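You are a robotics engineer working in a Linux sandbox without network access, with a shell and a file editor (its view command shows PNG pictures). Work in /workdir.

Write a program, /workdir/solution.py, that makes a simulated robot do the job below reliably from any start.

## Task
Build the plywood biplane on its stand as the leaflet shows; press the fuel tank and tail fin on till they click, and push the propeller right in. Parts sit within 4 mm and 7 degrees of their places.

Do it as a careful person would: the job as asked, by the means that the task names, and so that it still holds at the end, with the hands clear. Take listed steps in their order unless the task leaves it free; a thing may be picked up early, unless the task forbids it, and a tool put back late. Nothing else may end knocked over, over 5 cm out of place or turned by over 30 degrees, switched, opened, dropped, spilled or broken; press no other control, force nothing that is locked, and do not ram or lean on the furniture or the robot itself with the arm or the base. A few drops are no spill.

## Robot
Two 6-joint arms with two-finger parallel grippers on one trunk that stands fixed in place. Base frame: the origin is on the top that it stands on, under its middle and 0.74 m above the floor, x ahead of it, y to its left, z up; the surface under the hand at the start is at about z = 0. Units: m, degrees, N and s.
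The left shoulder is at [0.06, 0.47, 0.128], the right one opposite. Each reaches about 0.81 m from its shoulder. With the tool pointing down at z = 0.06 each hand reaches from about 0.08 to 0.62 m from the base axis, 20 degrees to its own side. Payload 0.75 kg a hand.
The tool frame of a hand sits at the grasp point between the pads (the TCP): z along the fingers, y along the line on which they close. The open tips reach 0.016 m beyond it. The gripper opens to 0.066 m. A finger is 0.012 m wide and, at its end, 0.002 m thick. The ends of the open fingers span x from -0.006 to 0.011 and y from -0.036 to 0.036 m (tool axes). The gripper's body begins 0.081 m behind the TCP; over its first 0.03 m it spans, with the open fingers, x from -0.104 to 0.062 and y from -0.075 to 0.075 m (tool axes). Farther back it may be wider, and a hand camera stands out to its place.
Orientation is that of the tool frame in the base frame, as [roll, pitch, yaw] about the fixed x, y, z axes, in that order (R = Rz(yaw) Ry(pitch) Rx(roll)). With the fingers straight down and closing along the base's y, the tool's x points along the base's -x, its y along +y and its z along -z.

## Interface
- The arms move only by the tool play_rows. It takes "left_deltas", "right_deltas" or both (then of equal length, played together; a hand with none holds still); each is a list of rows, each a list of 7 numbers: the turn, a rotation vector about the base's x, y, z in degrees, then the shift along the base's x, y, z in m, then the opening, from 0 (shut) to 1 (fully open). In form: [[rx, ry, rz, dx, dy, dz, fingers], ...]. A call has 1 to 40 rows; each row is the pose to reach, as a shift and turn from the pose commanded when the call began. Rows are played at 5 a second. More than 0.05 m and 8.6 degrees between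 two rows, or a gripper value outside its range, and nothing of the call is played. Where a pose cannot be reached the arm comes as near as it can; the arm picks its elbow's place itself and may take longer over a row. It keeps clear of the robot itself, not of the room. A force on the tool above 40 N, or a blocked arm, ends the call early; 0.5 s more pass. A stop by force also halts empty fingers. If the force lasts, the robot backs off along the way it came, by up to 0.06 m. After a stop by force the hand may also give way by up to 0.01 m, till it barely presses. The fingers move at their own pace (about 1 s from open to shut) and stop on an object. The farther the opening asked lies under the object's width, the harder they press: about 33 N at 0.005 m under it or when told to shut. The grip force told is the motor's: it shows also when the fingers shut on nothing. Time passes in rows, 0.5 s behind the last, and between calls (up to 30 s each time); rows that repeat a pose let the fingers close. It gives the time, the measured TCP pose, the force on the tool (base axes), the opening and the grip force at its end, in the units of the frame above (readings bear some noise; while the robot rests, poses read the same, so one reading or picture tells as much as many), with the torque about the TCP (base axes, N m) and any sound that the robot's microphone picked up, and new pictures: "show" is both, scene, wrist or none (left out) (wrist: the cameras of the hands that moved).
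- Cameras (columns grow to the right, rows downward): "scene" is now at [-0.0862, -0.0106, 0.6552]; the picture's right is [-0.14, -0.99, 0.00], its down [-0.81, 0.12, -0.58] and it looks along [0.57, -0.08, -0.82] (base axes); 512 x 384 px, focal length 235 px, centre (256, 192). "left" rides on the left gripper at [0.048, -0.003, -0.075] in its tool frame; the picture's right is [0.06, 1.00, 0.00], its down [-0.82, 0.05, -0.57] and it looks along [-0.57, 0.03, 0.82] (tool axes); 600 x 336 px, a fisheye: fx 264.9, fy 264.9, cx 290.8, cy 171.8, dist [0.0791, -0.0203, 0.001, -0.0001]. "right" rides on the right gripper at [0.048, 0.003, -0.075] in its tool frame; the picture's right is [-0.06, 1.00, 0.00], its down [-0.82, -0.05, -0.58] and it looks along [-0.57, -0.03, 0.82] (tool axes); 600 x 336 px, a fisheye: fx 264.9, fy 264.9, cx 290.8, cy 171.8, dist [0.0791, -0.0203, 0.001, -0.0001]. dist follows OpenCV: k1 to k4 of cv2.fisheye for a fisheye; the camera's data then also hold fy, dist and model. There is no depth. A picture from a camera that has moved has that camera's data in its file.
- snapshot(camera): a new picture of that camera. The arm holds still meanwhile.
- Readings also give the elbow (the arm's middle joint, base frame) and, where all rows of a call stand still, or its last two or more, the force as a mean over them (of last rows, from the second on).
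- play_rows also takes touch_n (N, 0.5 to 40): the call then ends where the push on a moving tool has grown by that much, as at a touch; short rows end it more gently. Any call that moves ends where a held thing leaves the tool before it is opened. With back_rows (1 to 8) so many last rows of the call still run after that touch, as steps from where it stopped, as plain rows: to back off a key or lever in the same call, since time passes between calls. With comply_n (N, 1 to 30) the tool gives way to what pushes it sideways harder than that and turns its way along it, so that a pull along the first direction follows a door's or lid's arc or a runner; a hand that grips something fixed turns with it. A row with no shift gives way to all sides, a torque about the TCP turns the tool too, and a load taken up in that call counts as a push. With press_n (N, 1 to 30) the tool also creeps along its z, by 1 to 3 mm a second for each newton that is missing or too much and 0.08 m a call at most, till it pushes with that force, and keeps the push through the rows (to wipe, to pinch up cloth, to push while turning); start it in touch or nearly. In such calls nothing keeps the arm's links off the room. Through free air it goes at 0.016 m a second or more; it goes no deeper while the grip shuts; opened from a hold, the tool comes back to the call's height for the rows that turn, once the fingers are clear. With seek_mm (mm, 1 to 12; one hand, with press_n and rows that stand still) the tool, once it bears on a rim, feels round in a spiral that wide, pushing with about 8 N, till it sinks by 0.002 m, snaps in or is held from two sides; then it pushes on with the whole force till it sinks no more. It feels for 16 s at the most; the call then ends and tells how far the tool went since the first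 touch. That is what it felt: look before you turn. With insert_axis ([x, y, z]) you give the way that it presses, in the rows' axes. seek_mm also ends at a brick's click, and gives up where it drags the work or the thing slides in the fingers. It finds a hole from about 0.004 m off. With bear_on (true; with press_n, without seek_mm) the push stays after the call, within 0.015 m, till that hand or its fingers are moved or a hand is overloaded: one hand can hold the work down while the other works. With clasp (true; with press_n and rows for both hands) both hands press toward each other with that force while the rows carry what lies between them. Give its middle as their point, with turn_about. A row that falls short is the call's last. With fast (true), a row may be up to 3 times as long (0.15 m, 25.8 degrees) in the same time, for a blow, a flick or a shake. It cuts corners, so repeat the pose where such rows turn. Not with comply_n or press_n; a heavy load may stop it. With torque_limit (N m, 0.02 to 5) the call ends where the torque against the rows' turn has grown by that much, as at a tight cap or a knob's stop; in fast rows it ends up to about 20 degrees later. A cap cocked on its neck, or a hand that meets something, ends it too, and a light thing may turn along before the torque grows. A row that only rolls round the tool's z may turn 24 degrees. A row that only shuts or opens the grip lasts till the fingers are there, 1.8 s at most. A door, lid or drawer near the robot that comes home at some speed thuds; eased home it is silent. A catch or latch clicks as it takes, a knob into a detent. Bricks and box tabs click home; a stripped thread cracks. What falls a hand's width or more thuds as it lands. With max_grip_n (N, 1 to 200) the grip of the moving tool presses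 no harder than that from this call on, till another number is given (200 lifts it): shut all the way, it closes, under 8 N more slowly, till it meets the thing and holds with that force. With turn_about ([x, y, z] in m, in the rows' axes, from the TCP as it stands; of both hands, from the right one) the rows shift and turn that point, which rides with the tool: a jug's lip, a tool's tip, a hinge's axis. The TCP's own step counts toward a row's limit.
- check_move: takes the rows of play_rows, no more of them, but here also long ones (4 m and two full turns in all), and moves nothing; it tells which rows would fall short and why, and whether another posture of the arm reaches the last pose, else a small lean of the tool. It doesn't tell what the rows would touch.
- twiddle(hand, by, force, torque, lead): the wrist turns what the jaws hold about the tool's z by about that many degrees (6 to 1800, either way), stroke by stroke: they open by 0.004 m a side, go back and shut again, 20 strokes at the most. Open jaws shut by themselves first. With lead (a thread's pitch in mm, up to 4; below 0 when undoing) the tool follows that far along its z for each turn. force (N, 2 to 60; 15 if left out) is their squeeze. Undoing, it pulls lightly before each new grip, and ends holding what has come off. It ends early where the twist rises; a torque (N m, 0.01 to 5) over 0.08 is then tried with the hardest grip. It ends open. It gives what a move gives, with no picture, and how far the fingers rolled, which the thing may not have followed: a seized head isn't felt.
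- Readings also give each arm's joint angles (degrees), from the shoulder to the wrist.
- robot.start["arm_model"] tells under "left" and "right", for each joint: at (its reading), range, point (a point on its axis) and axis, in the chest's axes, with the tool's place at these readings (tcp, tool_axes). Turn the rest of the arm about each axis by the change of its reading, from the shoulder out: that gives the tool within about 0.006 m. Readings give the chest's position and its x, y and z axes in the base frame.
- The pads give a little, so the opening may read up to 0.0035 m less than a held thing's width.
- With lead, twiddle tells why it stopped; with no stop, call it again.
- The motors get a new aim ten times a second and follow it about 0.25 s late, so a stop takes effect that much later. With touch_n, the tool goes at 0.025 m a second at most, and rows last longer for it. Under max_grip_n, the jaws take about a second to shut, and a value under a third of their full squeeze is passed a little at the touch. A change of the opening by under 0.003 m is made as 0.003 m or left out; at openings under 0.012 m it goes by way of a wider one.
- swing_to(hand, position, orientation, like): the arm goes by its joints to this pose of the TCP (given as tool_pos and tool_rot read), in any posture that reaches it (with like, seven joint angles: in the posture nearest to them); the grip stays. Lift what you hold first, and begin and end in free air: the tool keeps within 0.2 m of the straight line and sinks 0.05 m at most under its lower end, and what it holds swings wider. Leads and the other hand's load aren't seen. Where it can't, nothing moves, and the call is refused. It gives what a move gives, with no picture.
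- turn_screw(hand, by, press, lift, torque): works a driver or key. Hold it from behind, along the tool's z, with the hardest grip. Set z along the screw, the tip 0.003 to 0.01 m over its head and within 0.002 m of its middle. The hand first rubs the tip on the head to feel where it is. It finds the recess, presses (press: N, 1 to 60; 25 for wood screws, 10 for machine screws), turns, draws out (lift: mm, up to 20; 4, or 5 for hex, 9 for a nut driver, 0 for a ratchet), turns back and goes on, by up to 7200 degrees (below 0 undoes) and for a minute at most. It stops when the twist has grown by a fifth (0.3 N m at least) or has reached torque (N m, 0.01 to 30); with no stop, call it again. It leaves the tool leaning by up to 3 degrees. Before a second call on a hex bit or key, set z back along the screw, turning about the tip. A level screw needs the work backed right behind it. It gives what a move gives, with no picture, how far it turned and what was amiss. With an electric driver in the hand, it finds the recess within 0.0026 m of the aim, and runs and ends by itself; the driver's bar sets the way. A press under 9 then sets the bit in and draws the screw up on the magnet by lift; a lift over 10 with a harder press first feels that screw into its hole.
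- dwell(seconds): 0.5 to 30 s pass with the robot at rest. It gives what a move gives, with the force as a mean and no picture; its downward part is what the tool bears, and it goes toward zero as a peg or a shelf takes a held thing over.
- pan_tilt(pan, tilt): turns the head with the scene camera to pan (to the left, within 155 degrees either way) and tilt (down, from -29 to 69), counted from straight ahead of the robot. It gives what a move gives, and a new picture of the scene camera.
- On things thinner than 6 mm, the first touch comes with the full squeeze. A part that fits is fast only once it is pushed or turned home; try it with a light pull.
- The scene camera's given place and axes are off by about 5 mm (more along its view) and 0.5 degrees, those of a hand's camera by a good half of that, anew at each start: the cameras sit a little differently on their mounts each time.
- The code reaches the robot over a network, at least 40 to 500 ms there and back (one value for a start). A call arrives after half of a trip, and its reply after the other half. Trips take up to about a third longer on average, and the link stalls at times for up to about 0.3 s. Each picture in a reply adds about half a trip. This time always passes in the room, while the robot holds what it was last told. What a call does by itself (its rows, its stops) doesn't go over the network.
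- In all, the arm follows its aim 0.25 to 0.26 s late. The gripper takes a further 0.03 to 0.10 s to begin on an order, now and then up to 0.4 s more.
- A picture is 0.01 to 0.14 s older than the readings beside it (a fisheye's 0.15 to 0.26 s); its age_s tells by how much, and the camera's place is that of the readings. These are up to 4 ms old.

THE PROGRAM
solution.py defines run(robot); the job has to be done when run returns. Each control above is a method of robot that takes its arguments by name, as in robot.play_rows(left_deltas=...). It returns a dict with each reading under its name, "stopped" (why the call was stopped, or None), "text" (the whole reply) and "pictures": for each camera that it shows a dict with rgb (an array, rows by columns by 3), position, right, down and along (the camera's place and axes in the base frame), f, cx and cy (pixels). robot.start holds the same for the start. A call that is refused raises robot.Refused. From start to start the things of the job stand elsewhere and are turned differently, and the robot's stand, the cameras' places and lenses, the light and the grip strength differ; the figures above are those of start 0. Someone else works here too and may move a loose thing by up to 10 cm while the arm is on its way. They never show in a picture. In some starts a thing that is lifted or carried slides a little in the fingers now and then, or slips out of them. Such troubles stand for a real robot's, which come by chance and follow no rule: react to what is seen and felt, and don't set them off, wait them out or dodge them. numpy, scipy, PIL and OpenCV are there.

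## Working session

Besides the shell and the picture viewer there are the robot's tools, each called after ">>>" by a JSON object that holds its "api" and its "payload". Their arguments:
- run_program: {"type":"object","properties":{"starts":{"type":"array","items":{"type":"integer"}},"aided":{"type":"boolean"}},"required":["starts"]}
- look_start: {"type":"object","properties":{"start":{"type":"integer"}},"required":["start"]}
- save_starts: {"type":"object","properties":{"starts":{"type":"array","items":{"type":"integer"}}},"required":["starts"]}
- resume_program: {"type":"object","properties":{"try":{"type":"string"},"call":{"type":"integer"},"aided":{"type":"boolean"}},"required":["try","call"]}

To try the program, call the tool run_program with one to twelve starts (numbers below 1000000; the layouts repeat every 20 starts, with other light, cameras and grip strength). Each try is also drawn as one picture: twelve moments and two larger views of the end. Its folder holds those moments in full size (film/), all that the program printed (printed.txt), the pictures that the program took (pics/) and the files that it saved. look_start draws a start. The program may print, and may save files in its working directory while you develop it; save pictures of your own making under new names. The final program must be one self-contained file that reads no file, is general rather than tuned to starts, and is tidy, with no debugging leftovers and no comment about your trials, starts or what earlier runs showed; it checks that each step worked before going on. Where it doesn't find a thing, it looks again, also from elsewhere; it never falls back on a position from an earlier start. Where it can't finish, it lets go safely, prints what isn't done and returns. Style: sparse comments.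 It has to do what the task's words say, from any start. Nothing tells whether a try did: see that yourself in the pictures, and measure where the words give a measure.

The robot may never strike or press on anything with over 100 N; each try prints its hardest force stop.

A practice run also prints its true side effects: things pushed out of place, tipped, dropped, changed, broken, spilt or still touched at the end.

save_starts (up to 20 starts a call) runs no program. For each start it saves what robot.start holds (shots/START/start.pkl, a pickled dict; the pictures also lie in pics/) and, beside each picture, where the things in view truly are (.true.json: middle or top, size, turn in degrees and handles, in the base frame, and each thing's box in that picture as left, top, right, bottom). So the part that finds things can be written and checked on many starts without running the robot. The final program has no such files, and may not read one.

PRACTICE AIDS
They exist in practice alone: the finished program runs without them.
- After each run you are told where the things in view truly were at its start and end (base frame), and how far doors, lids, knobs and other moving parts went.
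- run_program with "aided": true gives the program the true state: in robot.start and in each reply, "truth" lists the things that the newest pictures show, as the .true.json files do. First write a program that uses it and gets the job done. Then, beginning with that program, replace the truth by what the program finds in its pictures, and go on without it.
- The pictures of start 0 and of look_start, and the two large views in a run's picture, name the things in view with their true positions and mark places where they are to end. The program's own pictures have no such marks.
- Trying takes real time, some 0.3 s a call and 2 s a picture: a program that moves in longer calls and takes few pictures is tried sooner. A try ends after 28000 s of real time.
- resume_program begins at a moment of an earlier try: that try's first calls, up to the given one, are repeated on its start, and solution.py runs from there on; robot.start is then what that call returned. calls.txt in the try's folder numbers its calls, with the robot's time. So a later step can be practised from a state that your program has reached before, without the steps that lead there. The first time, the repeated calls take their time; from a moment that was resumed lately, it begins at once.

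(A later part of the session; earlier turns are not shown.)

```bash
cd /workdir; cat src/h_find.py; cat tmp/devjob.py
```

```text
from g_plan import *
# ---------------------------------------------------------------- finding things

STEPS = ['undercarriage', 'lower wing', 'fuselage', 'strut', 'strut', 'upper wing', 'tank', 'tailplane', 'fin', 'propeller']
HEAD_POSES = [(0, 55), (12, 62), (-25, 50), (25, 50)]
SIGHT = unit(np.array([-.36, 0, .93]))
ANY_WAY = [unit(np.array(v, float)) for v in itertools.product((-1, 0, 1), repeat=3) if any(v)]


def holder(name, x, y, z, yaw=0):
    return name, pose(rz(yaw * DEG), np.array([x, y, z]) * MM)


HOLDERS = {'wing board': [holder('upper wing', 0, 68, 25), holder('lower wing', 0, -5, 25), holder('tailplane', -72, -76, 25)],
           'fuselage board': [holder('strut', 16.5, -46, 4), holder('strut', 54.5, -46, 4), holder('propeller', 90.5, -30, 33, 90),
                              holder('fuselage', -15.4, 52, 16, -90), holder('undercarriage', -66, -48, 4)]}


def upright(up):
    return rx(np.pi) if up @ Z < -.99 else turn(unit(np.cross(up, Z)) * np.arccos(min(up @ Z, 1)))


@functools.cache
def rests(name):
    """The ways up, in its own axes, in which a part can lie on a level top."""
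    shape = SHAPES[name]
    points = np.random.default_rng(0).uniform(shape.lo, shape.hi, (4000, 3))
    middle = points[np.min([piece.distance(points) for piece in shape.pieces], 0) < 0].mean(0)
    hull, found = ConvexHull(shape.corners), []
    normals, heights = hull.equations[:, :3], -hull.equations @ np.r_[middle, 1]
    for k in np.argsort(heights):
        rise = heights - heights[k] * (normals @ normals[k])
        if rise.min() > -1e-5 and (rise > .012 * MM)[normals @ normals[k] < .9999].all() and all(-normals[k] @ up < .9 for up in found):
            found.append(-normals[k])
    return found


class Search:
    """Where a picture differs from what is known, and how a missing thing would explain that."""

    def __init__(self, picture, world):
        self.picture, self.world, self.cargo = picture, world, []
        self.cost = np.minimum(picture.table[Picture.index(picture.image)], 7).astype(np.float32)
        self.update()

    def laden(self, name, T):
        return [(SHAPES[name], T)] + [(shape, T @ B) for shape, B in self.cargo]

    def update(self):
        self.view, self.known = self.picture.camera.pose(), self.world.bodies() + FEET
        (w, h), eye = self.picture.size, self.view[:3, 3]
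        uv = np.stack(np.meshgrid(np.arange(1., w + 1, 3), np.arange(1., h + 1, 3)), -1)
        rays = self.picture.rays(uv).reshape(-1, 3) @ self.view[:3, :3].T
        far, body, _, material, _ = cast(self.known, eye, rays)
        self.ground = (eye + rays * far[:, None]).reshape(*uv.shape[:2], 3)
        valid = ((self.ground[..., :2] > self.world.mat[0]) & (self.ground[..., :2] < self.world.mat[1])).all(-1) & self.picture.within(uv, 0)
        low = np.array([s.hi[2] < .1 and s not in (*FINGERS, PALM) for s, _ in self.known] + [True])[body]
        valid &= (norm(self.ground, axis=-1) > .06) & (low & (far < (1.2 if self.picture.lens is None else .42))).reshape(valid.shape)

        def full(mask):
            return np.kron(mask.reshape(valid.shape).astype(np.uint8), np.ones((3, 3), np.uint8))[:h, :w]

        usual = np.full((h, w), 7, np.float32)
        for m in np.unique(material):
            usual = np.where(cv2.dilate(full(material == m), np.ones((5, 5))), np.minimum(usual, self.cost[..., m]), usual)
        self.evidence = usual[..., None] - self.cost - .7
        # On a grey board a white thing shows by its edges alone.
        light, size = np.log(self.picture.image.mean(2) + 8), 5 if self.picture.lens is None else 15
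        board = cv2.erode(full(material == GREY), np.ones((5 + size // 3,) * 2))
        busy = (abs(cv2.GaussianBlur(light, (0, 0), .8) - cv2.GaussianBlur(light, (0, 0), 1.8)) > .014) * board
        busy = cv2.morphologyEx(busy, cv2.MORPH_CLOSE, cv2.getStructuringElement(cv2.MORPH_ELLIPSE, (size, size)))
        bright = light > cv2.GaussianBlur(light * board, (0, 0), 3 * size) / (cv2.GaussianBlur(board * 1., (0, 0), 3 * size) + 1e-6) + .13
        self.evidence[..., WHITE] = np.where(board, cv2.erode(busy, np.ones((2, 2))) * (2.7 + 3 * bright) - 1, self.evidence[..., WHITE])
        self.evidence *= full(valid)[..., None]

    def blobs(self, shape):
        main = [m for m in shape.materials if MATERIALS[m] not in ('dark', 'edge')]
        worth = (self.evidence[..., shape.materials].max(-1) > 1.5).astype(np.uint8)
        count, labels, boxes, middles = cv2.connectedComponentsWithStats(cv2.morphologyEx(worth, cv2.MORPH_CLOSE, np.ones((3, 3))))
        strength = np.maximum(self.evidence[..., main].max(-1).ravel() - 1.5, 0)
        total, mass = np.bincount(labels.ravel(), strength > 0, count), np.bincount(labels.ravel(), strength, count)
        found = []
        for k in np.argsort(-mass[1:])[:12] + 1:
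            u, v = middles[k].astype(int) // 3
            point = self.ground[v, u]
            share = total[k] * (norm(point - self.view[:3, 3]) / self.picture.f) ** 2 / shape.area
            if share > .03 and point[0] < .55 and point[2] < .15:
                found.append((abs(np.log(share / .5)) - np.log(mass[k] / total[k]), point, boxes[k, :4]))
        return [f[1:] for f in sorted(found, key=lambda f: f[0])[:4]]

    def guesses(self, name, point, box, ups):
        """Slides the thing's silhouettes over one blob."""
        shape, eye, half = SHAPES[name], self.view[:3, 3], 14 if name in PARTS else 22
        ahead = unit(point - eye)
        right = unit(np.cross(ahead, self.view[:3, 1]))
        axes = np.array([right, np.cross(ahead, right), ahead])
        pitch = shape.radius / half / (norm(point - eye) - .02)
        reach = half + int(min(max(box[2:]) / 2 / self.picture.f / pitch, 50)) + 3

        def fan(n):
            d = np.stack([*np.meshgrid(*[np.arange(-n, n + 1) * pitch] * 2), np.ones((2 * n + 1,) * 2)], -1) @ axes
            return d / norm(d, axis=-1, keepdims=True)

        wide, narrow = fan(reach), fan(half).reshape(-1, 3)
        uv = self.picture.project(wide @ self.view[:3, :3]).astype(np.float32)
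        blur = max(pitch * self.picture.f * .4, .3)
        maps = {m: cv2.remap(cv2.GaussianBlur(self.evidence[..., m], (0, 0), blur), uv[..., 0], uv[..., 1], cv2.INTER_LINEAR)
                for s, _ in self.laden(name, pose()) for m in s.materials}
        found = []
        for up in ups:
            for yaw in np.arange(0, 360, 20 if shape.radius < .04 else 10):
                R = rz(yaw * DEG) @ upright(up)
                height = shape.mid @ R[2] + (point[2] - (shape.corners @ R[2]).min() if name in PARTS else 0)

                def placed(d):
                    return pose(R, eye + d * (height - eye[2]) / min(d[2], -.05) - R @ shape.mid)

                _, body, _, material, _ = cast(self.laden(name, placed(ahead)), eye, narrow, floor=False)
                material = np.where(body >= 0, material, -1).reshape(2 * half + 1, -1)
                score = sum(cv2.matchTemplate(maps[m], (material == m).astype(np.float32), cv2.TM_CCORR) for m in maps)
                v, u = np.unravel_index(score.argmax(), score.shape)
                found.append((score[v, u] * (pitch * self.picture.f) ** 2, placed(wide[v + half, u + half])))
        return found

    def agreement(self, name, T, rays=3000):
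        """The evidence under the thing's silhouette, in all and on average, and how much of it is in view."""
        own = self.laden(name, T)
        uv = self.picture.project(apply(inv(self.view) @ T, SHAPES[name].skin))
        lo, hi = np.maximum(uv.min(0), 0), np.minimum(uv.max(0), self.picture.size - 1)
        step = max(1, np.sqrt(np.prod(np.maximum(hi - lo, 0)) / rays))
        grid = np.stack(np.meshgrid(np.arange(lo[0], hi[0], step), np.arange(lo[1], hi[1], step)), -1).reshape(-1, 2).round()
        _, body, _, material, _ = cast(own + self.known, self.view[:3, 3], self.picture.rays(grid) @ self.view[:3, :3].T)
        mine = (body >= 0) & (body < len(own))
        u, v = grid[mine].astype(int).T
        evidence = self.evidence[v, u, material[mine]].sum()
        return evidence * step ** 2, evidence / max(len(u), 1), self.picture.within(uv, 0).mean()

    def candidates(self, name, ups, hunches=()):
        shape, tried, results = SHAPES[name], [], []
        guesses = [g for point, box in self.blobs(shape) for g in self.guesses(name, point, box, ups)]
        guesses = sorted(guesses + [(self.agreement(name, T, 500)[0] * 1.3, T) for T in hunches], key=lambda g: -g[0])
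        for score, T in guesses[:150]:
            corners = np.vstack([apply(B, s.corners) for s, B in self.laden(name, T)])
            if score <= max(.4 * guesses[0][0], 0) or len(tried) >= (10 if max([0] + [r[0] for r in results]) > .8 else 30):
                break
            if any(norm(corners[::2, None] - other, axis=2).min(1).max() < min(.3 * shape.radius, .025) for other in tried):
                continue
            tried.append(corners)
            free = np.array([1, 1, 1] if name in PARTS else [.02, .02, 1])
            for k in (1, .4):
                centre = apply(T, shape.mid)
                cov = spread(free[::-1].clip(None, 1)[[0, 0, 2]] * shape.radius * 70 * k, free * min(.3 / shape.radius + 2, 13) * k)
                ray = unit(centre - self.view[:3, 3])
                cov[:3, :3] += np.outer(ray, ray) * (.012 * k * free[0]) ** 2
                fit = Fit(self.picture, self.laden(name, T), self.known, centre, cov)
                T = nudged(pose(p=centre), fit.motion) @ pose(p=-centre) @ T
                if fit.support < .25:
                    break
            results.append((fit.support, *self.agreement(name, T), T, fit))
        return results


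class Finder:
    """Keeps track of the things of the job."""

    def __init__(self, rig):
        self.rig, self.world = rig, rig.world
        self.furniture = {name: self.missing(name) for name in ('stand', 'wing board', 'fuselage board', 'leaflet')}
        self.parts = [self.missing(name) for name in STEPS]
        for arm in rig.arms:
            self.world.observe(Picture(rig.robot.start['pictures'][arm.side], arm.camera))
        self.find_furniture(Picture(rig.robot.start['pictures']['scene'], rig.head))

    def missing(self, name):
        thing = Thing(self.world, name, pose(), spread(1, 1))
        thing.found = False
        return thing

    def identify(self, thing, search, ups, hunches=(), least=.55):
        """Takes the best fitting of the search's candidates for the thing, if one is good enough."""
        search.cargo = [(p.shape, inv(thing.pose()) @ p.pose()) for p in self.parts if p.found and p.on(thing)]
        if not thing.T[:3, 3].any():
            search.cargo = [(SHAPES[name], T) for name, T in HOLDERS.get(thing.name, [])[:3]]
        found = [c for c in search.candidates(thing.name, ups, hunches)
                 if c[0] > least and c[2] > .3 and c[3] > .6 and -.015 < apply(c[4], thing.shape.corners)[:, 2].min() < .15]
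        if not found:
            return False
        *_, T, fit = max(found, key=lambda c: c[0] ** 2 * c[1])
        thing.reset(T, spread(30, 20) if thing in self.parts else spread(np.array([30, 30, .1]), np.array([.1, .1, 10])))
        thing.found = thing.seen = True
        G = self.world.relation(thing, search.picture.camera, thing.centre())
        self.world.constrain(G, np.zeros(6), np.linalg.inv(fit.information / 4 + np.linalg.inv(spread(15, 10))))
        search.update()
        return True

    def fill(self, board):
        """Supposes that the parts which are still missing are in the board's holders."""
        supposed = []
        for name, T in HOLDERS.get(board.name, []):
            thing = next((p for p in self.parts if p.name == name and not p.found), None)
            if thing and gap([(thing.shape, board.pose() @ T)], [b for p in self.parts for b in p.bodies()], MM) >= MM:
                thing.reset(T, spread(np.array([1, 1, .4]), np.array([.5, .5, .8])), board)
                thing.found = True
                supposed.append(thing)
        return supposed

    def find_furniture(self, picture):
        lost = [t for t in self.furniture.values() if not t.seen and (t.name != 'leaflet' or not t.found)]
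        before = [(t.found, t.T) for t in lost]
        for thing in lost:
            thing.found = False
        search = Search(picture, self.world) if lost else None
        for thing, (found, T) in zip(lost, before):
            if thing.name == 'leaflet':
                self.identify(thing, search, [], [pose(rz(a * DEG), (x, y, 0)) for x in np.arange(.47, .67, .03)
                                                  for y in np.arange(-.24, .25, .04) for a in (-105, -90, -75)])
            elif self.identify(thing, search, [Z], [T] * found):
                if not found and self.fill(thing):
                    search.update()
            else:
                thing.found = found

    def survey(self):
        rig = self.rig
        for pan, tilt in HEAD_POSES:
            self.clear_view()
            self.find_furniture(rig.look_round(pan, tilt))
            if all(t.found for t in self.furniture.values()):
                break
        # The wall on the left leaves a margin beside the boards.
        rig.wall = max([rig.wall] + [apply(T, s.corners)[:, 1].max() + .13 for name in HOLDERS for s, T in self.furniture[name].bodies()])
        self.world.mat[:, 1] = rig.wall - 1.2, rig.wall - .02
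        for name in ('fuselage board', 'wing board', 'stand'):
            board = self.furniture[name]
            if not board.found:
                raise Trouble('the %s is not to be seen' % name)
            held = [p for p in self.parts if p.parent is board]
            self.inspect(board, *held, distance=.25)
            if not board.seen:
                self.look_over()
                self.inspect(board, *held, distance=.25)
            for part in held:
                part.found = part.seen
        for part in self.parts:
            if not part.found:
                self.search(part)

    def clear_view(self):
        for arm in self.rig.arms:
            self.rig.park(arm)

    def viewpoint(self, points, distance, arms, visited, thing, side):
        """An arm, and a pose from which its camera has a good view of the points."""
        rig, options, centre = self.rig, [], points.mean(0)
        for arm in arms:
            eye = arm.camera.T[:3, 3]
            for yaw, lean in itertools.product(range(0, 360, 15), (0, 15, 30, 45)):
                R = rz(yaw * DEG) @ DOWN @ ry(-lean * DEG)
                T = pose(R, centre - R @ (eye + SIGHT * distance))
                cost = strain(arm, [T]) * .7 + abs(lean - 15) / 40 + norm(ik(arm.side, T) - arm.q) * .3 + 4 * (R @ SIGHT) @ side
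                options.append((cost + sum(3 * np.exp(-(norm(apply(T, eye) - v) / distance * 1.5) ** 2) for v in visited), arm, T))
        best, others = (np.inf, None, None), self.world.bodies(thing, *rig.arms)
        for cost, arm, T in sorted(options, key=lambda o: o[0]):
            if cost >= best[0]:
                break
            eye = apply(T, arm.camera.T[:3, 3])
            far = norm(points - eye, axis=1)
            cost += 4 * (cast(others, eye, (points - eye) / far[:, None])[0] < far - 3 * MM).mean()
            if cost < best[0] and rig.room(arm, ik(arm.side, T), others + (thing.bodies() if thing else []), .021, WIDEST) > .02:
                best = cost, arm, T
        if best[1] is None and distance > .26:
            raise Trouble('no place to look from')
        return best[1:] if best[1] else self.viewpoint(points, distance + .04, arms, visited, thing, side)

    def go_and_see(self, points, distance, visited, thing=None, side=0 * Z):
        rig = self.rig
        arm, T = self.viewpoint(points, distance, [a for a in rig.arms if not a.held], visited, thing, side)
        rig.park(rig.other(arm))
        rig.travel(arm, T)
        rig.fingers(arm, WIDEST)
        visited.append(arm.camera.pose()[:3, 3])
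        return arm

    def inspect(self, thing, *others, distance=.17, visited=None, side=0 * Z):
        """Looks closely at a thing where it is thought to be, if possible from the given side."""
        arm = self.go_and_see(apply(thing.pose(), thing.shape.skin[::5]), distance, [] if visited is None else visited, thing, side)
        return self.rig.look(arm, thing, *others)

    def rest(self, thing):
        """A loose part touches what is under it."""
        points = apply(thing.pose(), thing.shape.corners)
        under = [b for t in self.furniture.values() for b in t.bodies()]
        height = np.min([points[:, 2]] + [s.pieces[0].distance(apply(inv(T), points)) for s, T in under], 0)
        if abs(height.min()) < 8 * MM:
            G = about(-points[height.argmin()])[2:3] @ thing.jacobian()
            self.world.constrain(G, -height.min(keepdims=True), np.eye(1) * (.7 * MM) ** 2)
            up = max((thing.pose()[:3, :3] @ up for up in rests(thing.name)), key=lambda up: up[2])
            if up[2] > np.cos(10 * DEG) and gap(thing.bodies(), self.world.bodies(thing), 3 * MM) > 2 * MM:
                self.world.constrain(thing.jacobian()[3:5], np.cross(up, Z)[:2], np.eye(2) * (.7 * DEG) ** 2)

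    def recognise(self, thing, picture, visited):
        """Searches a close picture for a part, and confirms it from another side."""
        search = Search(picture, self.world)
        if not (self.identify(thing, search, rests(thing.name), least=.7) or self.identify(thing, search, ANY_WAY, least=.5)):
            return False
        self.rest(thing)
        for _ in range(3):
            picture = self.inspect(thing, distance=.11 + thing.shape.radius, visited=visited)
            if thing.seen and thing.fit.support > .65:
                self.rest(thing)
                return True
            thing.found = False
            if not self.identify(thing, Search(picture, self.world), rests(thing.name) + ANY_WAY, [thing.pose()], .5):
                break
        thing.found = False
        return False

    def look_over(self):
        self.clear_view()
        for pan, tilt in HEAD_POSES:
            self.find_furniture(self.rig.look_round(pan, tilt))
            if all(t.seen for t in self.furniture.values() if t.name != 'leaflet'):
                break

    def locate(self, thing):
        """Looks for a part where it was, then there again if what it lay on has been moved, then all over."""
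        for _ in range(thing.found * (1 + (thing.parent is not None))):
            self.inspect(thing)
            if thing.seen:
                return
            if thing.parent is not None:
                self.look_over()
        self.search(thing)

    def search(self, thing):
        """Finds a part: where the head sees something of its colour, or else by going over the table."""
        last, visited = thing.centre() if thing.T[:3, 3].any() else self.furniture['wing board'].centre(), []
        thing.found = False
        for pan, tilt in HEAD_POSES[:2]:
            self.clear_view()
            picture = self.rig.look_round(pan, tilt)
            self.find_furniture(picture)
            for point, _ in Search(picture, self.world).blobs(thing.shape)[:3]:
                if self.search_at(thing, point, visited):
                    return
        for point in sorted(np.array(list(itertools.product((.12, .27, .42), np.arange(-.52, .5, .165), [0]))), key=lambda p: norm(p - last)):
            if self.search_at(thing, point, visited):
                return
        raise Trouble('the %s is not to be found' % thing.name)

    def search_at(self, thing, point, visited):
        try:
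            arm = self.go_and_see(np.array([point + .01 * Z]), .21, visited)
            return self.recognise(thing, self.rig.look(arm), visited)
        except Trouble:
            thing.found = False
            return False
import sys,os,traceback,time,pickle; sys.path[:0]=['/workdir/src','/workdir/tmp']
from dev import *
import i_job
from i_job import *
from rec import *
LOG=open('log.txt','w',buffering=1); os.makedirs('ov',exist_ok=True)
ST={'n0':0,'rec':None,'cpu':0}
def say(*a):
    r=ST['rec']; print('%d'%(ST['n0']+r.n),'%.0f'%getattr(r,'last',r.start).get('t',0),*a,file=LOG)
def wrap(cls,name,after=None,before=None):
    f=getattr(cls,name)
    def g(*a,**k):
        if before: before(*a,**k)
        r=f(*a,**k)
        if after: after(r,*a,**k)
        return r
    setattr(cls,name,g)
def overlay(pic,rig,focus):
    t=time.process_time(); n=ST['n0']+ST['rec'].n
    im=draw(pic,rig.world,1.5,things=[t for t in rig.world.things if t.fit is not None or t in focus])
    cv2.putText(im,str(n),(200,20),0,.6,(0,255,255),2); cv2.imwrite('ov/%d.jpg'%n,im); ST['cpu']+=time.process_time()-t
    say('  look',' '.join('%s%s:%.2f/%d'%('*'*(t in focus),t.name[:5],t.fit.support,t.fit.count) for t in rig.world.things if t.fit is not None and (t.fit.count or t in focus)))
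wrap(Rig,'look',lambda r,rig,arm,*focus:overlay(r,rig,focus))
wrap(Rig,'look_round',lambda r,rig,*a:overlay(r,rig,()))
def called(r,rig,control,**k):
    e=extra(r) if control!='snapshot' else ''
    if r.get('stopped') or 'heard' in e or 'reach' in e or 'click' in e: say('  !!',control,e[:300])
wrap(Rig,'call',called)
wrap(Finder,'identify',lambda r,s,t,*a,**k:say(' identify',t.name,r,(t.centre()*1e3).round(0),t.pose()[2,:3].round(2)))
wrap(Planner,'plan',lambda r,s,*a:say(' plan',s.thing.name,'%.1f'%r[0],'bold'*(s.rig.boldness>0),[(a.side,round(g.width*1e3),(apply(g.T,PAD)*1e3).round().tolist(),g.T[:3,2].round(1).tolist()) for a,g,_ in r[1] or []]))
wrap(Job,'take',lambda r,s,arm,t,g:say(' took',t.name,'w %.1f'%(arm.width*1e3),(between(g.T,inv(t.T))*[1e3,1e3,1e3,57,57,57]).round(1)))
def fl(r,s,*a):
    M=inv(s.job.goal(s.thing)@tilted(s.part,s.corner,s.stage[3]))@s.thing.pose()
    say('   stage',s.stage.round(1),'read',s.read.round(1),'seen',r.round(1),'rot',(rotvec(M[:3,:3])/DEG).round(1),'S',(s.job.stand.pose()[:2,3]*1e3).round(1))
wrap(Fitting,'look',fl,lambda s,*a:setattr(s,'read',s.place()))
def err(job,t): 
    M=inv(job.stand.pose()@t.place)@t.pose(); return np.r_[(apply(M,t.shape.mid)-t.shape.mid)*1e3,rotvec(M[:3,:3])/DEG].round(1)
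def save(job,tag):
    rob=job.rig.robot; job.rig.robot=None; n=ST['n0']+ST['rec'].n
    pickle.dump((n,job),open('state_%s.pkl'%tag,'wb')); job.rig.robot=rob; say('saved',tag,'call',ST['rec'].n)
def begin(robot,state=None):
    ST['rec']=robot=Rec(robot)
    if state is None: return Job(robot)
    ST['n0'],job=pickle.load(open('/workdir/runs/'+state,'rb')); job.rig.robot=robot
    for t in job.world.things: t.shape=SHAPES.get(t.name)
    job.rig.__dict__.setdefault('clicks',0); job.rig.__dict__.setdefault('boldness',0); job.__dict__.setdefault('tried',[])
    for t in job.parts: t.__dict__.setdefault('clicks',0); t.__dict__.setdefault('stuck',False)
    _,job.lower_wing,job.fuselage,*job.struts,job.upper_wing,_,_,_,job.propeller=job.parts; job.attempt=0
    job.propeller.place=PARTS['propeller'].place.copy(); job.rig.wall=max(job.rig.wall,.565)
    for a in job.rig.arms:
        a.adrift=True; a.command=a.tool; a.joints=list(robot.start[a.side+'_joint angles'])
    for t in job.done:
        if t.parent is not job.bearer(t): t.attach(job.bearer(t))
    return job
def resumed(robot,run,k,n,step=None):
    """State k of a run, replayed up to its call n; then the real robot takes over."""
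    R=Replay(run); job=begin(R,'%s/state_%s.pkl'%(run,k)); R.n=ST['n0']; R.C=R.C[:n+1]; F={}
    wrap(Fitting,'__init__',lambda r,s,*a:F.update(f=s))
    cmd={}
    wrap(Rig,'play',lambda r,rig,arm,*a,**k:cmd.update({arm:arm.command}))
    try: (step or (lambda j:j.fit(j.parts[k])))(job)
    except End: pass
    ST['n0']=n; ST['rec']=job.rig.robot=Rec(robot); return job,F.get('f')
def side_view(rig,b,point,azs,dists=(.16,.19,.22),elevs=(10,20,30)):
    obst=rig.world.bodies(b); C=[]
    for az,roll,up,elev,dist in itertools.product(azs,(0,180),(-15,0,15),elevs,dists):
        d=rz(az*DEG)@ry(elev*DEG)@X; d2=rz(az*DEG)@ry((elev+up)*DEG)@X; right=unit(np.cross(d2,Z)); R=np.c_[right,np.cross(d2,right),d2]@rz(roll*DEG)
        Tt=pose(R,point-d*dist)@inv(b.camera.T); q=ik(b.side,Tt)
        if reachable(q) and rig.room(b,q,obst,.03,partner=rig.other(b).q)>.014: C.append((.2*abs(q[3])+.2*abs(q[5])+abs(up)*.01+elev*.03+dist*20,(az,elev,dist),Tt))
    c=min(C,key=lambda c:c[0]); rig.travel(b,c[2]); return c[1]
def tru(job,names=('lower wing','fuselage','wing strut','upper wing')):
    T=ST['rec'].truth or []
    return ' '.join('%s z%s t%d'%(t['name'][:3],[round(z*1e3) for z in t['foot_top_z']],t['tilt']) for n in names for t in T if t['name']==n)
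def errs(job,P): return ' '.join('%s%s'%(p.name[:2],err(job,p)[[0,2,4,5]]) for p in P)
def named(cls,name):
    wrap(cls,name,before=lambda s,*a,**k:say(' >',name,*[getattr(x,'name',x) for x in a]))
for n in('recover','put_down','press','search','look_over','move_aside','drag'): named(Job,n)
wrap(Fitting,'withdraw',lambda r,s:say(' > withdraw',s.thing.name,'' if r else 'STUCK'))
wrap(Job,'audit',lambda r,s,t:say(' audit' if t in s.done else ' > AUDIT FAILED',t.name,err(s,t)))
wrap(Job,'misfit',lambda r,s,t:ST.update(mis=r))
wrap(Finder,'inspect',lambda r,s,t,*a,**k:t.name in PARTS and t.parent is s.bearer(t) and say('   misfit',t.name,(np.array(s.misfit(t))*[1e3,1e3,57,57]).round(1)))
_T=Trouble.__init__
def _ti(s,*a): Exception.__init__(s,*a); ST['rec'] and say(' TROUBLE',*a)
Trouble.__init__=_ti
wrap(Job,'fit',lambda r,s,t:(say('DONE',t.name,err(s,t),'clicks',s.rig.clicks),save(s,len(s.done))))
def main(job,first=0,last=10):
    i_job.print=lambda *a:isinstance(a[0],Trouble) or say(' TROUBLE other',traceback.format_exc()[-700:])
    try:
        if not job.done and not ST['n0']: job.persist(lambda _:job.survey(),job.parts[0],3); ST['S0']=job.stand.pose(); save(job,0)
        job.build(last)
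    except Exception: say(traceback.format_exc()); print(traceback.format_exc()[-200:])
    job.wind_up()
    say('END',len(job.done),' '.join('%s%s'%(p.name[:2],err(job,p)[:3]) for p in job.done))
    say('cpu',time.process_time(),ST['cpu']); print('done',len(job.done))
```

```bash
cd /workdir; cat tmp/ev.sh tmp/ll.sh; for r in 21 23 24; do echo == $r; grep -n -B6 -A3 "is not where" runs/026_start$r/log.txt | cut -c1-170 | head -24; done
```

```text
# events only: ev.sh RUNPREFIX [from] [to]
for r in $(ls -d /workdir/runs/$1 2>/dev/null || ls -d /workdir/runs/$1*); do echo "== $r"; awk -v a=${2:-0} -v b=${3:-99999} '($1+0>=a && $1+0<=b)' $r/log.txt | grep -E 'DONE|TROUBLE| > |!!' | sed -E 's/ +/ /g; s/\[ /[/g; s/ \]/]/g; s/^([0-9]+) 0 /\1 /; s/ clicks 0//' | awk '{k=$0; sub(/^[0-9]+ [0-9]* ?/,"",k); if(c[k]++<2) print}' | cut -c1-${W:-150}; done
awk -v a=$2 -v b=$3 '($1+0>=a && $1+0<=b)' /workdir/runs/$1/log.txt | grep -v saved | sed -E 's/ +/ /g; s/\[ /[/g; s/ \]/]/g; s/^([0-9]+) 0 /\1 /; s/read \[[^]]*\] //; s/ wing :[^ ]*//; s/ (fin|tank|prope|tailp|strut|under):[^ ]*//g' | cut -c1-${W:-140}
== 21
128-179 0    stage [-2.6 -2.6  4.   1.   0.   0.   0. ] read [-2.3 -3.3 -1.3] seen [-2.4 -3.  -1. ] rot [ 0.5 -1.8  0.6] S [323.5  66.9]
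129-182 0   look *stand:1.00/20 wing :0.96/30 *lower:0.00/0 fusel:0.56/60 *strut:0.83/93 upper:0.76/33 fin:0.72/12
130-182 0    stage [ 0.6  0.6 -2.5  1.   0.2  0.2 -2. ] read [  3.9   0.3 -12. ] seen [ -0.4  -0.2 -11.6] rot [0.8 2.1 1. ] S [322.2  66.8]
131-184 0   look *stand:0.98/41 wing :0.97/82 *lower:0.88/50 *strut:0.92/220 upper:0.70/44 fin:0.97/57
132-184 0    stage [ -0.2  -0.1 -12.1   0.    0.1   0.1  -2. ] read [  6.7   0.2 -12.9] seen [ 0.6  0.1 -5. ] rot [-1.3  9.9  0.1] S [322.6  66.2]
133-186 0   look *stand:0.13/36 wing :1.00/22 *lower:0.04/27 fusel:0.42/34 *strut:0.82/156 upper:0.64/64 fin:0.96/57
134:186 0  TROUBLE the lower wing is not where it should be
135-186 0  > recover strut
136-188 408  > look_over
137-190 414   look stand:0.49/34 wing :0.99/47 fusel:0.95/64 lower:0.82/33 fusel:0.72/36 upper:0.94/40
== 23
108-153 0    stage [ 2.6  2.6 14.   1.   0.   0.   0. ] read [ 0.9  1.8 36.6] seen [ 0.8  1.3 36.6] rot [-1.3  2.   0. ] S [308.8  41.9]
109-155 0   look wing :0.99/93 *lower:0.75/67 *strut:0.86/235 upper:0.81/22 fin:0.83/58
110-155 0    stage [ 2.6  2.6 14.   1.   0.   0.   0. ] read [ 2.5  2.  13.3] seen [ 2.7  1.9 13. ] rot [-1.2  2.1 -0.2] S [308.8  41.9]
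111-157 0   look wing :0.99/87 *lower:0.87/69 *strut:0.83/233 upper:0.95/25 fin:0.86/56
112-157 0    stage [2.6 2.6 4.  1.  0.  0.  0. ] read [1.9 3.2 3.7] seen [1.8 3.  3.7] rot [-1.2  2.2  0.1] S [308.8  41.9]
113-160 0   look *stand:0.00/0 wing :0.46/58 *lower:0.00/0 fusel:0.34/85 *strut:0.51/136 upper:0.37/34 fin:0.01/36
114:160 0  TROUBLE the lower wing is not where it should be
115-160 0  > recover strut
116-162 381  > look_over
117-164 389   look stand:0.74/39 wing :0.97/53 fusel:0.99/66 lower:0.93/46 fusel:0.85/41 upper:0.87/41
--
123-169 0    stage [ 2.6  2.6 14.   1.   0.   0.   0. ] read [ 4.5  2.8 13.3] seen [ 4.7  2.8 13.3] rot [-1.1  1.7 -0.1] S [308.8  42. ]
124-171 0   look wing :0.98/95 *lower:0.89/66 *strut:0.80/236 upper:0.95/28 fin:0.84/57
125-171 0    stage [2.6 2.6 4.  1.  0.  0.  0. ] read [3.3 1.4 1.1] seen [3.3 1.1 0.9] rot [-1.1  2.  -0.2] S [308.9  42. ]
126-173 0   look wing :0.99/94 *lower:0.92/64 *strut:0.79/235 upper:0.95/29 fin:0.83/57
127-173 0    stage [2.6 2.6 4.  1.  0.  0.  0. ] read [2.5 3.1 0.7] seen [2.6 3.2 0.9] rot [-1.1  2.1 -0.1] S [308.7  41.9]
128-176 0   look *stand:0.00/0 wing :0.46/61 *lower:0.00/0 fusel:0.44/91 *strut:0.50/131 upper:0.47/33 fin:0.00/35
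129:176 0  TROUBLE the lower wing is not where it should be
130-176 0  > recover strut
131-178 418  > look_over
132-180 426   look stand:0.81/39 wing :0.97/53 fusel:0.97/70 lower:0.94/46 fusel:0.89/42 upper:0.89/41
--
136-183 0    stage [ 2.6  2.6 14.   1.   0.   0.   0. ] read [ 1.5  4.3 39.4] seen [ 1.5  2.9 39.4] rot [-1.4  1.7 -0.2] S [309.1  42.1]
137-185 0   look wing :0.98/90 *lower:0.80/65 *strut:0.86/231 upper:0.83/28 fin:0.88/54
== 24
300-417 0    stage [-2.6  2.6 14.   1.   0.   0.   0. ] read [-2.4  2.2 12.2] seen [-2.   2.9 12.2] rot [ 0.   0.4 -0.8] S [247.6 -54.1]
301-419 0   look *stand:0.61/31 fusel:1.00/21 under:0.64/15 lower:0.70/62 *fusel:0.26/115 upper:0.04/76 tank:0.22/22 tailp:0.32/12 *prope:0.85/115
302-419 0    stage [-2.6  2.6  4.   1.   0.   0.   0. ] read [-1.6  1.6  4.1] seen [-1.5  1.3  3.7] rot [-0.4 -0.2 -0.2] S [247.5 -54.1]
303-421 0   look *stand:0.61/28 fusel:1.00/21 under:0.57/17 lower:0.70/62 *fusel:0.21/114 upper:0.04/78 tank:0.29/26 tailp:0.35/15 *prope:0.86/116
304-421 0    stage [-2.6  2.6  4.   1.   0.   0.   0. ] read [-1.8  2.6  3.7] seen [-1.4  2.5  3.7] rot [-0.1  0.2  0.4] S [247.4 -54.3]
305-424 0   look *stand:0.31/19 fusel:1.00/24 under:0.52/14 lower:0.66/59 *fusel:0.28/119 upper:0.05/76 tank:0.16/36 tailp:0.37/24 *prope:0.90/109
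306:424 0  TROUBLE the fuselage is not where it should be
307-424 0  > recover propeller
308-426 850  > look_over
309-428 856   look stand:0.96/26 wing :1.00/55 fusel:0.98/62 lower:0.92/19 fusel:0.70/19 upper:0.84/62
```

```bash
cd /workdir; cat tmp/v.py; python3 tmp/v.py 026_start23 157 160 s.62 c2; cp tmp/o.png tmp/o1.png; python3 tmp/v.py 026_start24 417 421 s.62 c2; cp tmp/o.png tmp/o2.png; python3 tmp/v.py 026_start21 179 182 184 186 s.62 c2
```

```text
# tile overlays: v.py RUN n n n ... [cCOLS] [sSCALE]
import os,sys,cv2,numpy as np,glob; sys.path.insert(0,'/workdir/tmp')
from dev import tile
run=sorted(glob.glob('/workdir/runs/'+sys.argv[1]+'*'))[0] if not sys.argv[1].startswith('/') else sys.argv[1]; A=sys.argv[2:]
A=[a if not a.isdigit() else str(min((int(f[:-4]) for f in os.listdir(run+'/ov')),key=lambda n:abs(n-int(a)+.1))) for a in A]
o={a[0]:a[1:] for a in A if not a[0].isdigit()}; sc=float(o.get('s',.7)); ims=[cv2.imread(f'{run}/ov/{a}.jpg') for a in A if a[0].isdigit()]
if 'z' in o: x,y,w,h=map(int,o['z'].split(',')); ims=[i[y:y+h,x:x+w] for i in ims]
tile([cv2.resize(i,None,fx=sc,fy=sc,interpolation=cv2.INTER_AREA if sc<1 else cv2.INTER_CUBIC) for i in ims],int(o.get('c',2)),'/workdir/tmp/o.png')
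```

View /workdir/tmp/o1.png

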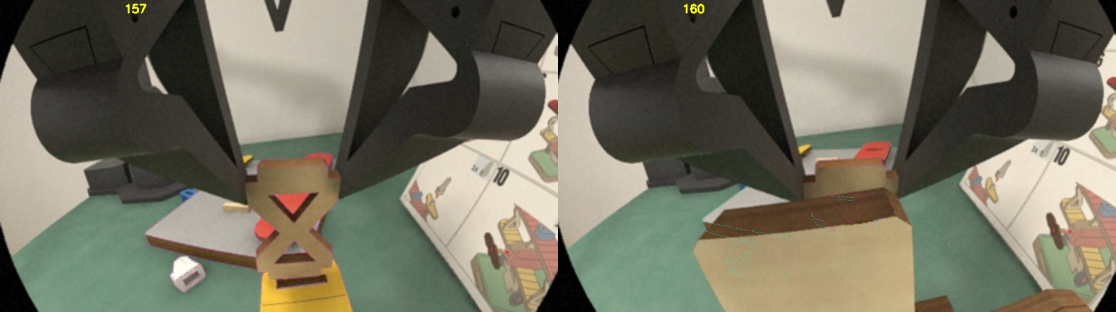

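View /workdir/tmp/o2.png

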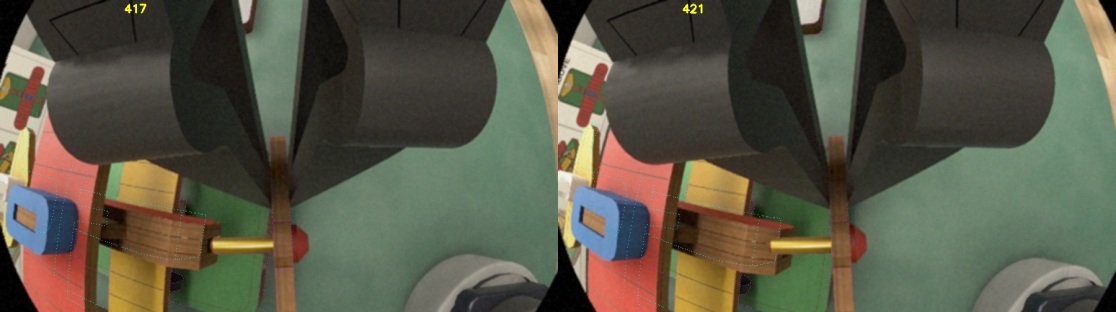

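View /workdir/tmp/o.png

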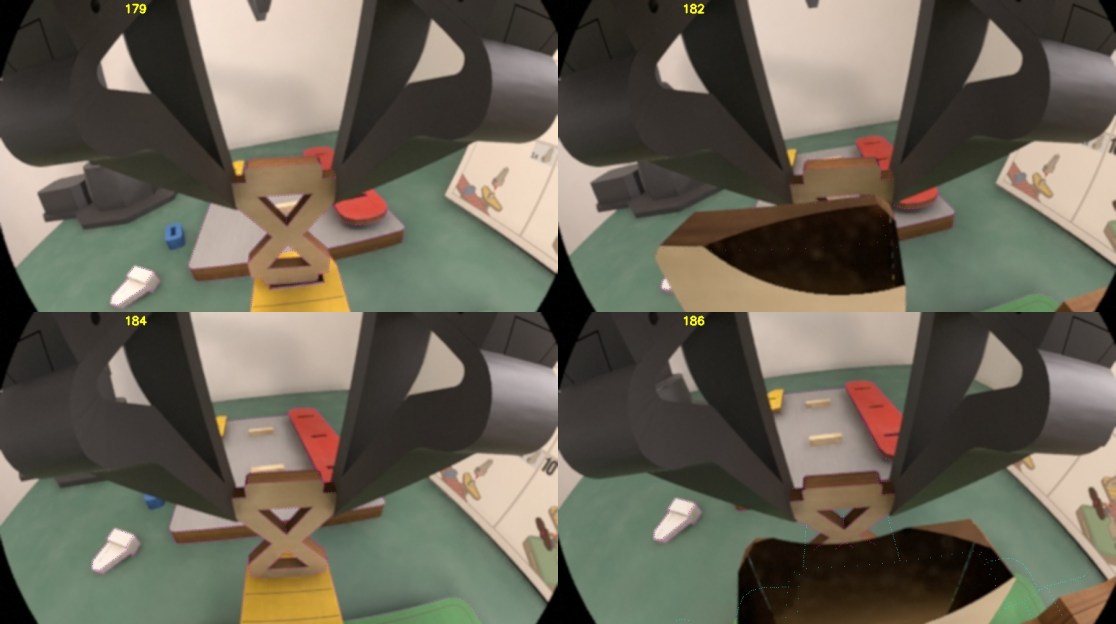

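```bash
cd /workdir; awk '($1+0>=385 && $1+0<=435)' runs/026_start24/log.txt | sed -E 's/ +/ /g; s/\[ /[/g' | cut -c1-200
```

```text
385 0 look *stand:0.99/34 wing :1.00/105 fusel:0.91/116 *fusel:0.98/20 tailp:0.99/94 *fin:0.91/96
385 0 DONE fin [1.2 -0.2 0.8 0.4 -0.1 -0.9] clicks 2
385 0 saved 9 call 385
388 0 look fusel:0.91/108 *prope:0.87/115
388 0 plan propeller 3.1 [('right', 6, [19.0, -8.0, 10.0], [-0.3, 0.0, -1.0])]
391 0 look fusel:0.85/160 *prope:0.79/97
393 0 look fusel:0.86/150 *prope:0.80/117
396 794 took propeller w 4.9 [-0.3 0. 0.4 0.1 0.1 0. ]
398 0 look fusel:0.86/147 *prope:0.89/116
398 0 plan propeller 3.0 [('right', 6, [20.0, -9.0, 10.0], [-0.3, -0.1, -1.0])]
400 0 look *stand:0.81/79 under:0.59/13 lower:0.66/53 *fusel:0.72/97 upper:0.69/18 *prope:0.96/116
400 0 stage [-2.6 -2.6 14. 1. 0. 0. 0. ] read [-5.3 5.3 31.8] seen [-4.5 2.3 32.5] rot [-4.3 -0.5 0.4] S [247.5 -54.6]
402 0 look *stand:0.92/31 under:0.60/13 lower:0.66/49 *fusel:0.73/122 upper:0.73/32 *prope:0.88/113
402 0 stage [-2.6 -2.6 14. 1. 0. 0. 0. ] read [-3.9 -3.1 14.9] seen [-3.6 -3.9 15. ] rot [-0. -0.2 0.3] S [247.5 -54.6]
404 0 look *stand:0.97/25 lower:0.57/36 *fusel:0.75/113 upper:0.79/48 *prope:0.92/116
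404 0 stage [-2.6 -2.6 4. 1. 0. 0. 0. ] read [-3.2 -2.6 3.3] seen [-3. -3. 3.1] rot [-0. 0.1 0.1] S [247.5 -54.6]
407 0 look *stand:0.99/24 lower:0.58/37 *fusel:0.73/108 upper:0.74/52 tank:0.69/24 *prope:0.91/107
407 0 stage [0.6 0.6 -1. 1. 0.2 0.2 -2. ] read [1.4 -0.1 -2.9] seen [-0.2 -2.3 -2.2] rot [0.9 -1. -1.1] S [247.3 -55.1]
409 0 look *stand:0.97/25 lower:0.11/37 *fusel:0.73/87 upper:0.06/52 tank:0.82/26 *prope:0.92/109
409 0 stage [1.6 2.6 -1. 1. 0.2 0.2 -2. ] read [2.7 1.7 -3.9] seen [-0. -1.9 -1.2] rot [1.3 -2.6 -1.7] S [247.2 -55.3]
411 0 look *stand:1.00/23 lower:0.18/38 *fusel:0.79/86 upper:0.06/53 tank:0.69/28 *prope:0.95/110
411 0 stage [2.4 4.6 -1. 1. 0.2 0.2 -2. ] read [2.8 3.7 -1.9] seen [0.6 -1.5 -0.4] rot [1.5 -0.9 -1.4] S [247.1 -55.6]
413 0 look *stand:1.00/24 lower:0.18/37 *fusel:0.61/75 upper:0.08/59 tank:0.80/39 *prope:0.92/115
413 0 stage [2.7 6.6 -1. 1. 0.2 0.2 -2. ] read [3.1 6.5 -1.2] seen [3.2 2.2 1. ] rot [0.2 -1.2 0.1] S [247.2 -55.7]
415 0 look *stand:0.79/27 lower:0.33/59 *fusel:0.22/112 upper:0.04/63 *prope:0.87/114
415 0 stage [0 0 10 0 0 0 0] read [0.2 0.9 7.8] seen [2.6 5.6 5.9] rot [-1.2 1.8 0.3] S [247.3 -55. ]
415 0 > withdraw propeller 
417 0 look *stand:0.70/72 wing :0.20/17 fusel:1.00/15 under:0.88/17 lower:0.72/61 *fusel:0.34/109 upper:0.04/75 tank:0.24/14 *prope:0.84/115
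417 0 stage [-2.6 2.6 14. 1. 0. 0. 0. ] read [-2.4 2.2 12.2] seen [-2. 2.9 12.2] rot [0. 0.4 -0.8] S [247.6 -54.1]
419 0 look *stand:0.61/31 fusel:1.00/21 under:0.64/15 lower:0.70/62 *fusel:0.26/115 upper:0.04/76 tank:0.22/22 tailp:0.32/12 *prope:0.85/115
419 0 stage [-2.6 2.6 4. 1. 0. 0. 0. ] read [-1.6 1.6 4.1] seen [-1.5 1.3 3.7] rot [-0.4 -0.2 -0.2] S [247.5 -54.1]
421 0 look *stand:0.61/28 fusel:1.00/21 under:0.57/17 lower:0.70/62 *fusel:0.21/114 upper:0.04/78 tank:0.29/26 tailp:0.35/15 *prope:0.86/116
421 0 stage [-2.6 2.6 4. 1. 0. 0. 0. ] read [-1.8 2.6 3.7] seen [-1.4 2.5 3.7] rot [-0.1 0.2 0.4] S [247.4 -54.3]
424 0 look *stand:0.31/19 fusel:1.00/24 under:0.52/14 lower:0.66/59 *fusel:0.28/119 upper:0.05/76 tank:0.16/36 tailp:0.37/24 *prope:0.90/109
424 0 TROUBLE the fuselage is not where it should be
424 0 > recover propeller
426 850 > look_over
428 856 look stand:0.96/26 wing :1.00/55 fusel:0.98/62 lower:0.92/19 fusel:0.70/19 upper:0.84/62
429 0 look stand:0.91/59 wing :0.95/24 fusel:1.00/97 tailp:0.53/27 *prope:0.94/114
429 0 plan propeller 2.1 [('right', 6, [19.0, -8.0, 10.0], [-0.2, -0.0, -1.0])]
431 0 look *stand:0.85/74 under:0.68/15 lower:0.64/50 *fusel:0.66/114 upper:0.16/26 *prope:0.89/117
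431 0 stage [-2.6 -2.6 14. 1. 0. 0. 0. ] read [-2.8 3.7 30.3] seen [-2. 5.1 30.2] rot [-1.2 -1.1 -0.2] S [247.1 -54.9]
433 0 look *stand:0.98/29 under:0.60/14 lower:0.55/46 *fusel:0.71/118 upper:0.73/38 *prope:0.84/115
433 0 stage [-2.6 -2.6 14. 1. 0. 0. 0. ] read [-3.9 -1. 14.6] seen [-3.7 -1.6 14.9] rot [0.4 -0.2 0.1] S [247. -54.9]
435 0 look *stand:0.96/26 lower:0.57/39 *fusel:0.74/110 upper:0.73/48 tank:0.82/24 *prope:0.93/115
435 0 stage [-2.6 -2.6 4. 1. 0. 0. 0. ] read [-2.5 -1.7 4.5] seen [-2.4 -1.8 4.6] rot [0.2 0.1 0.1] S [247. -54.9]
```

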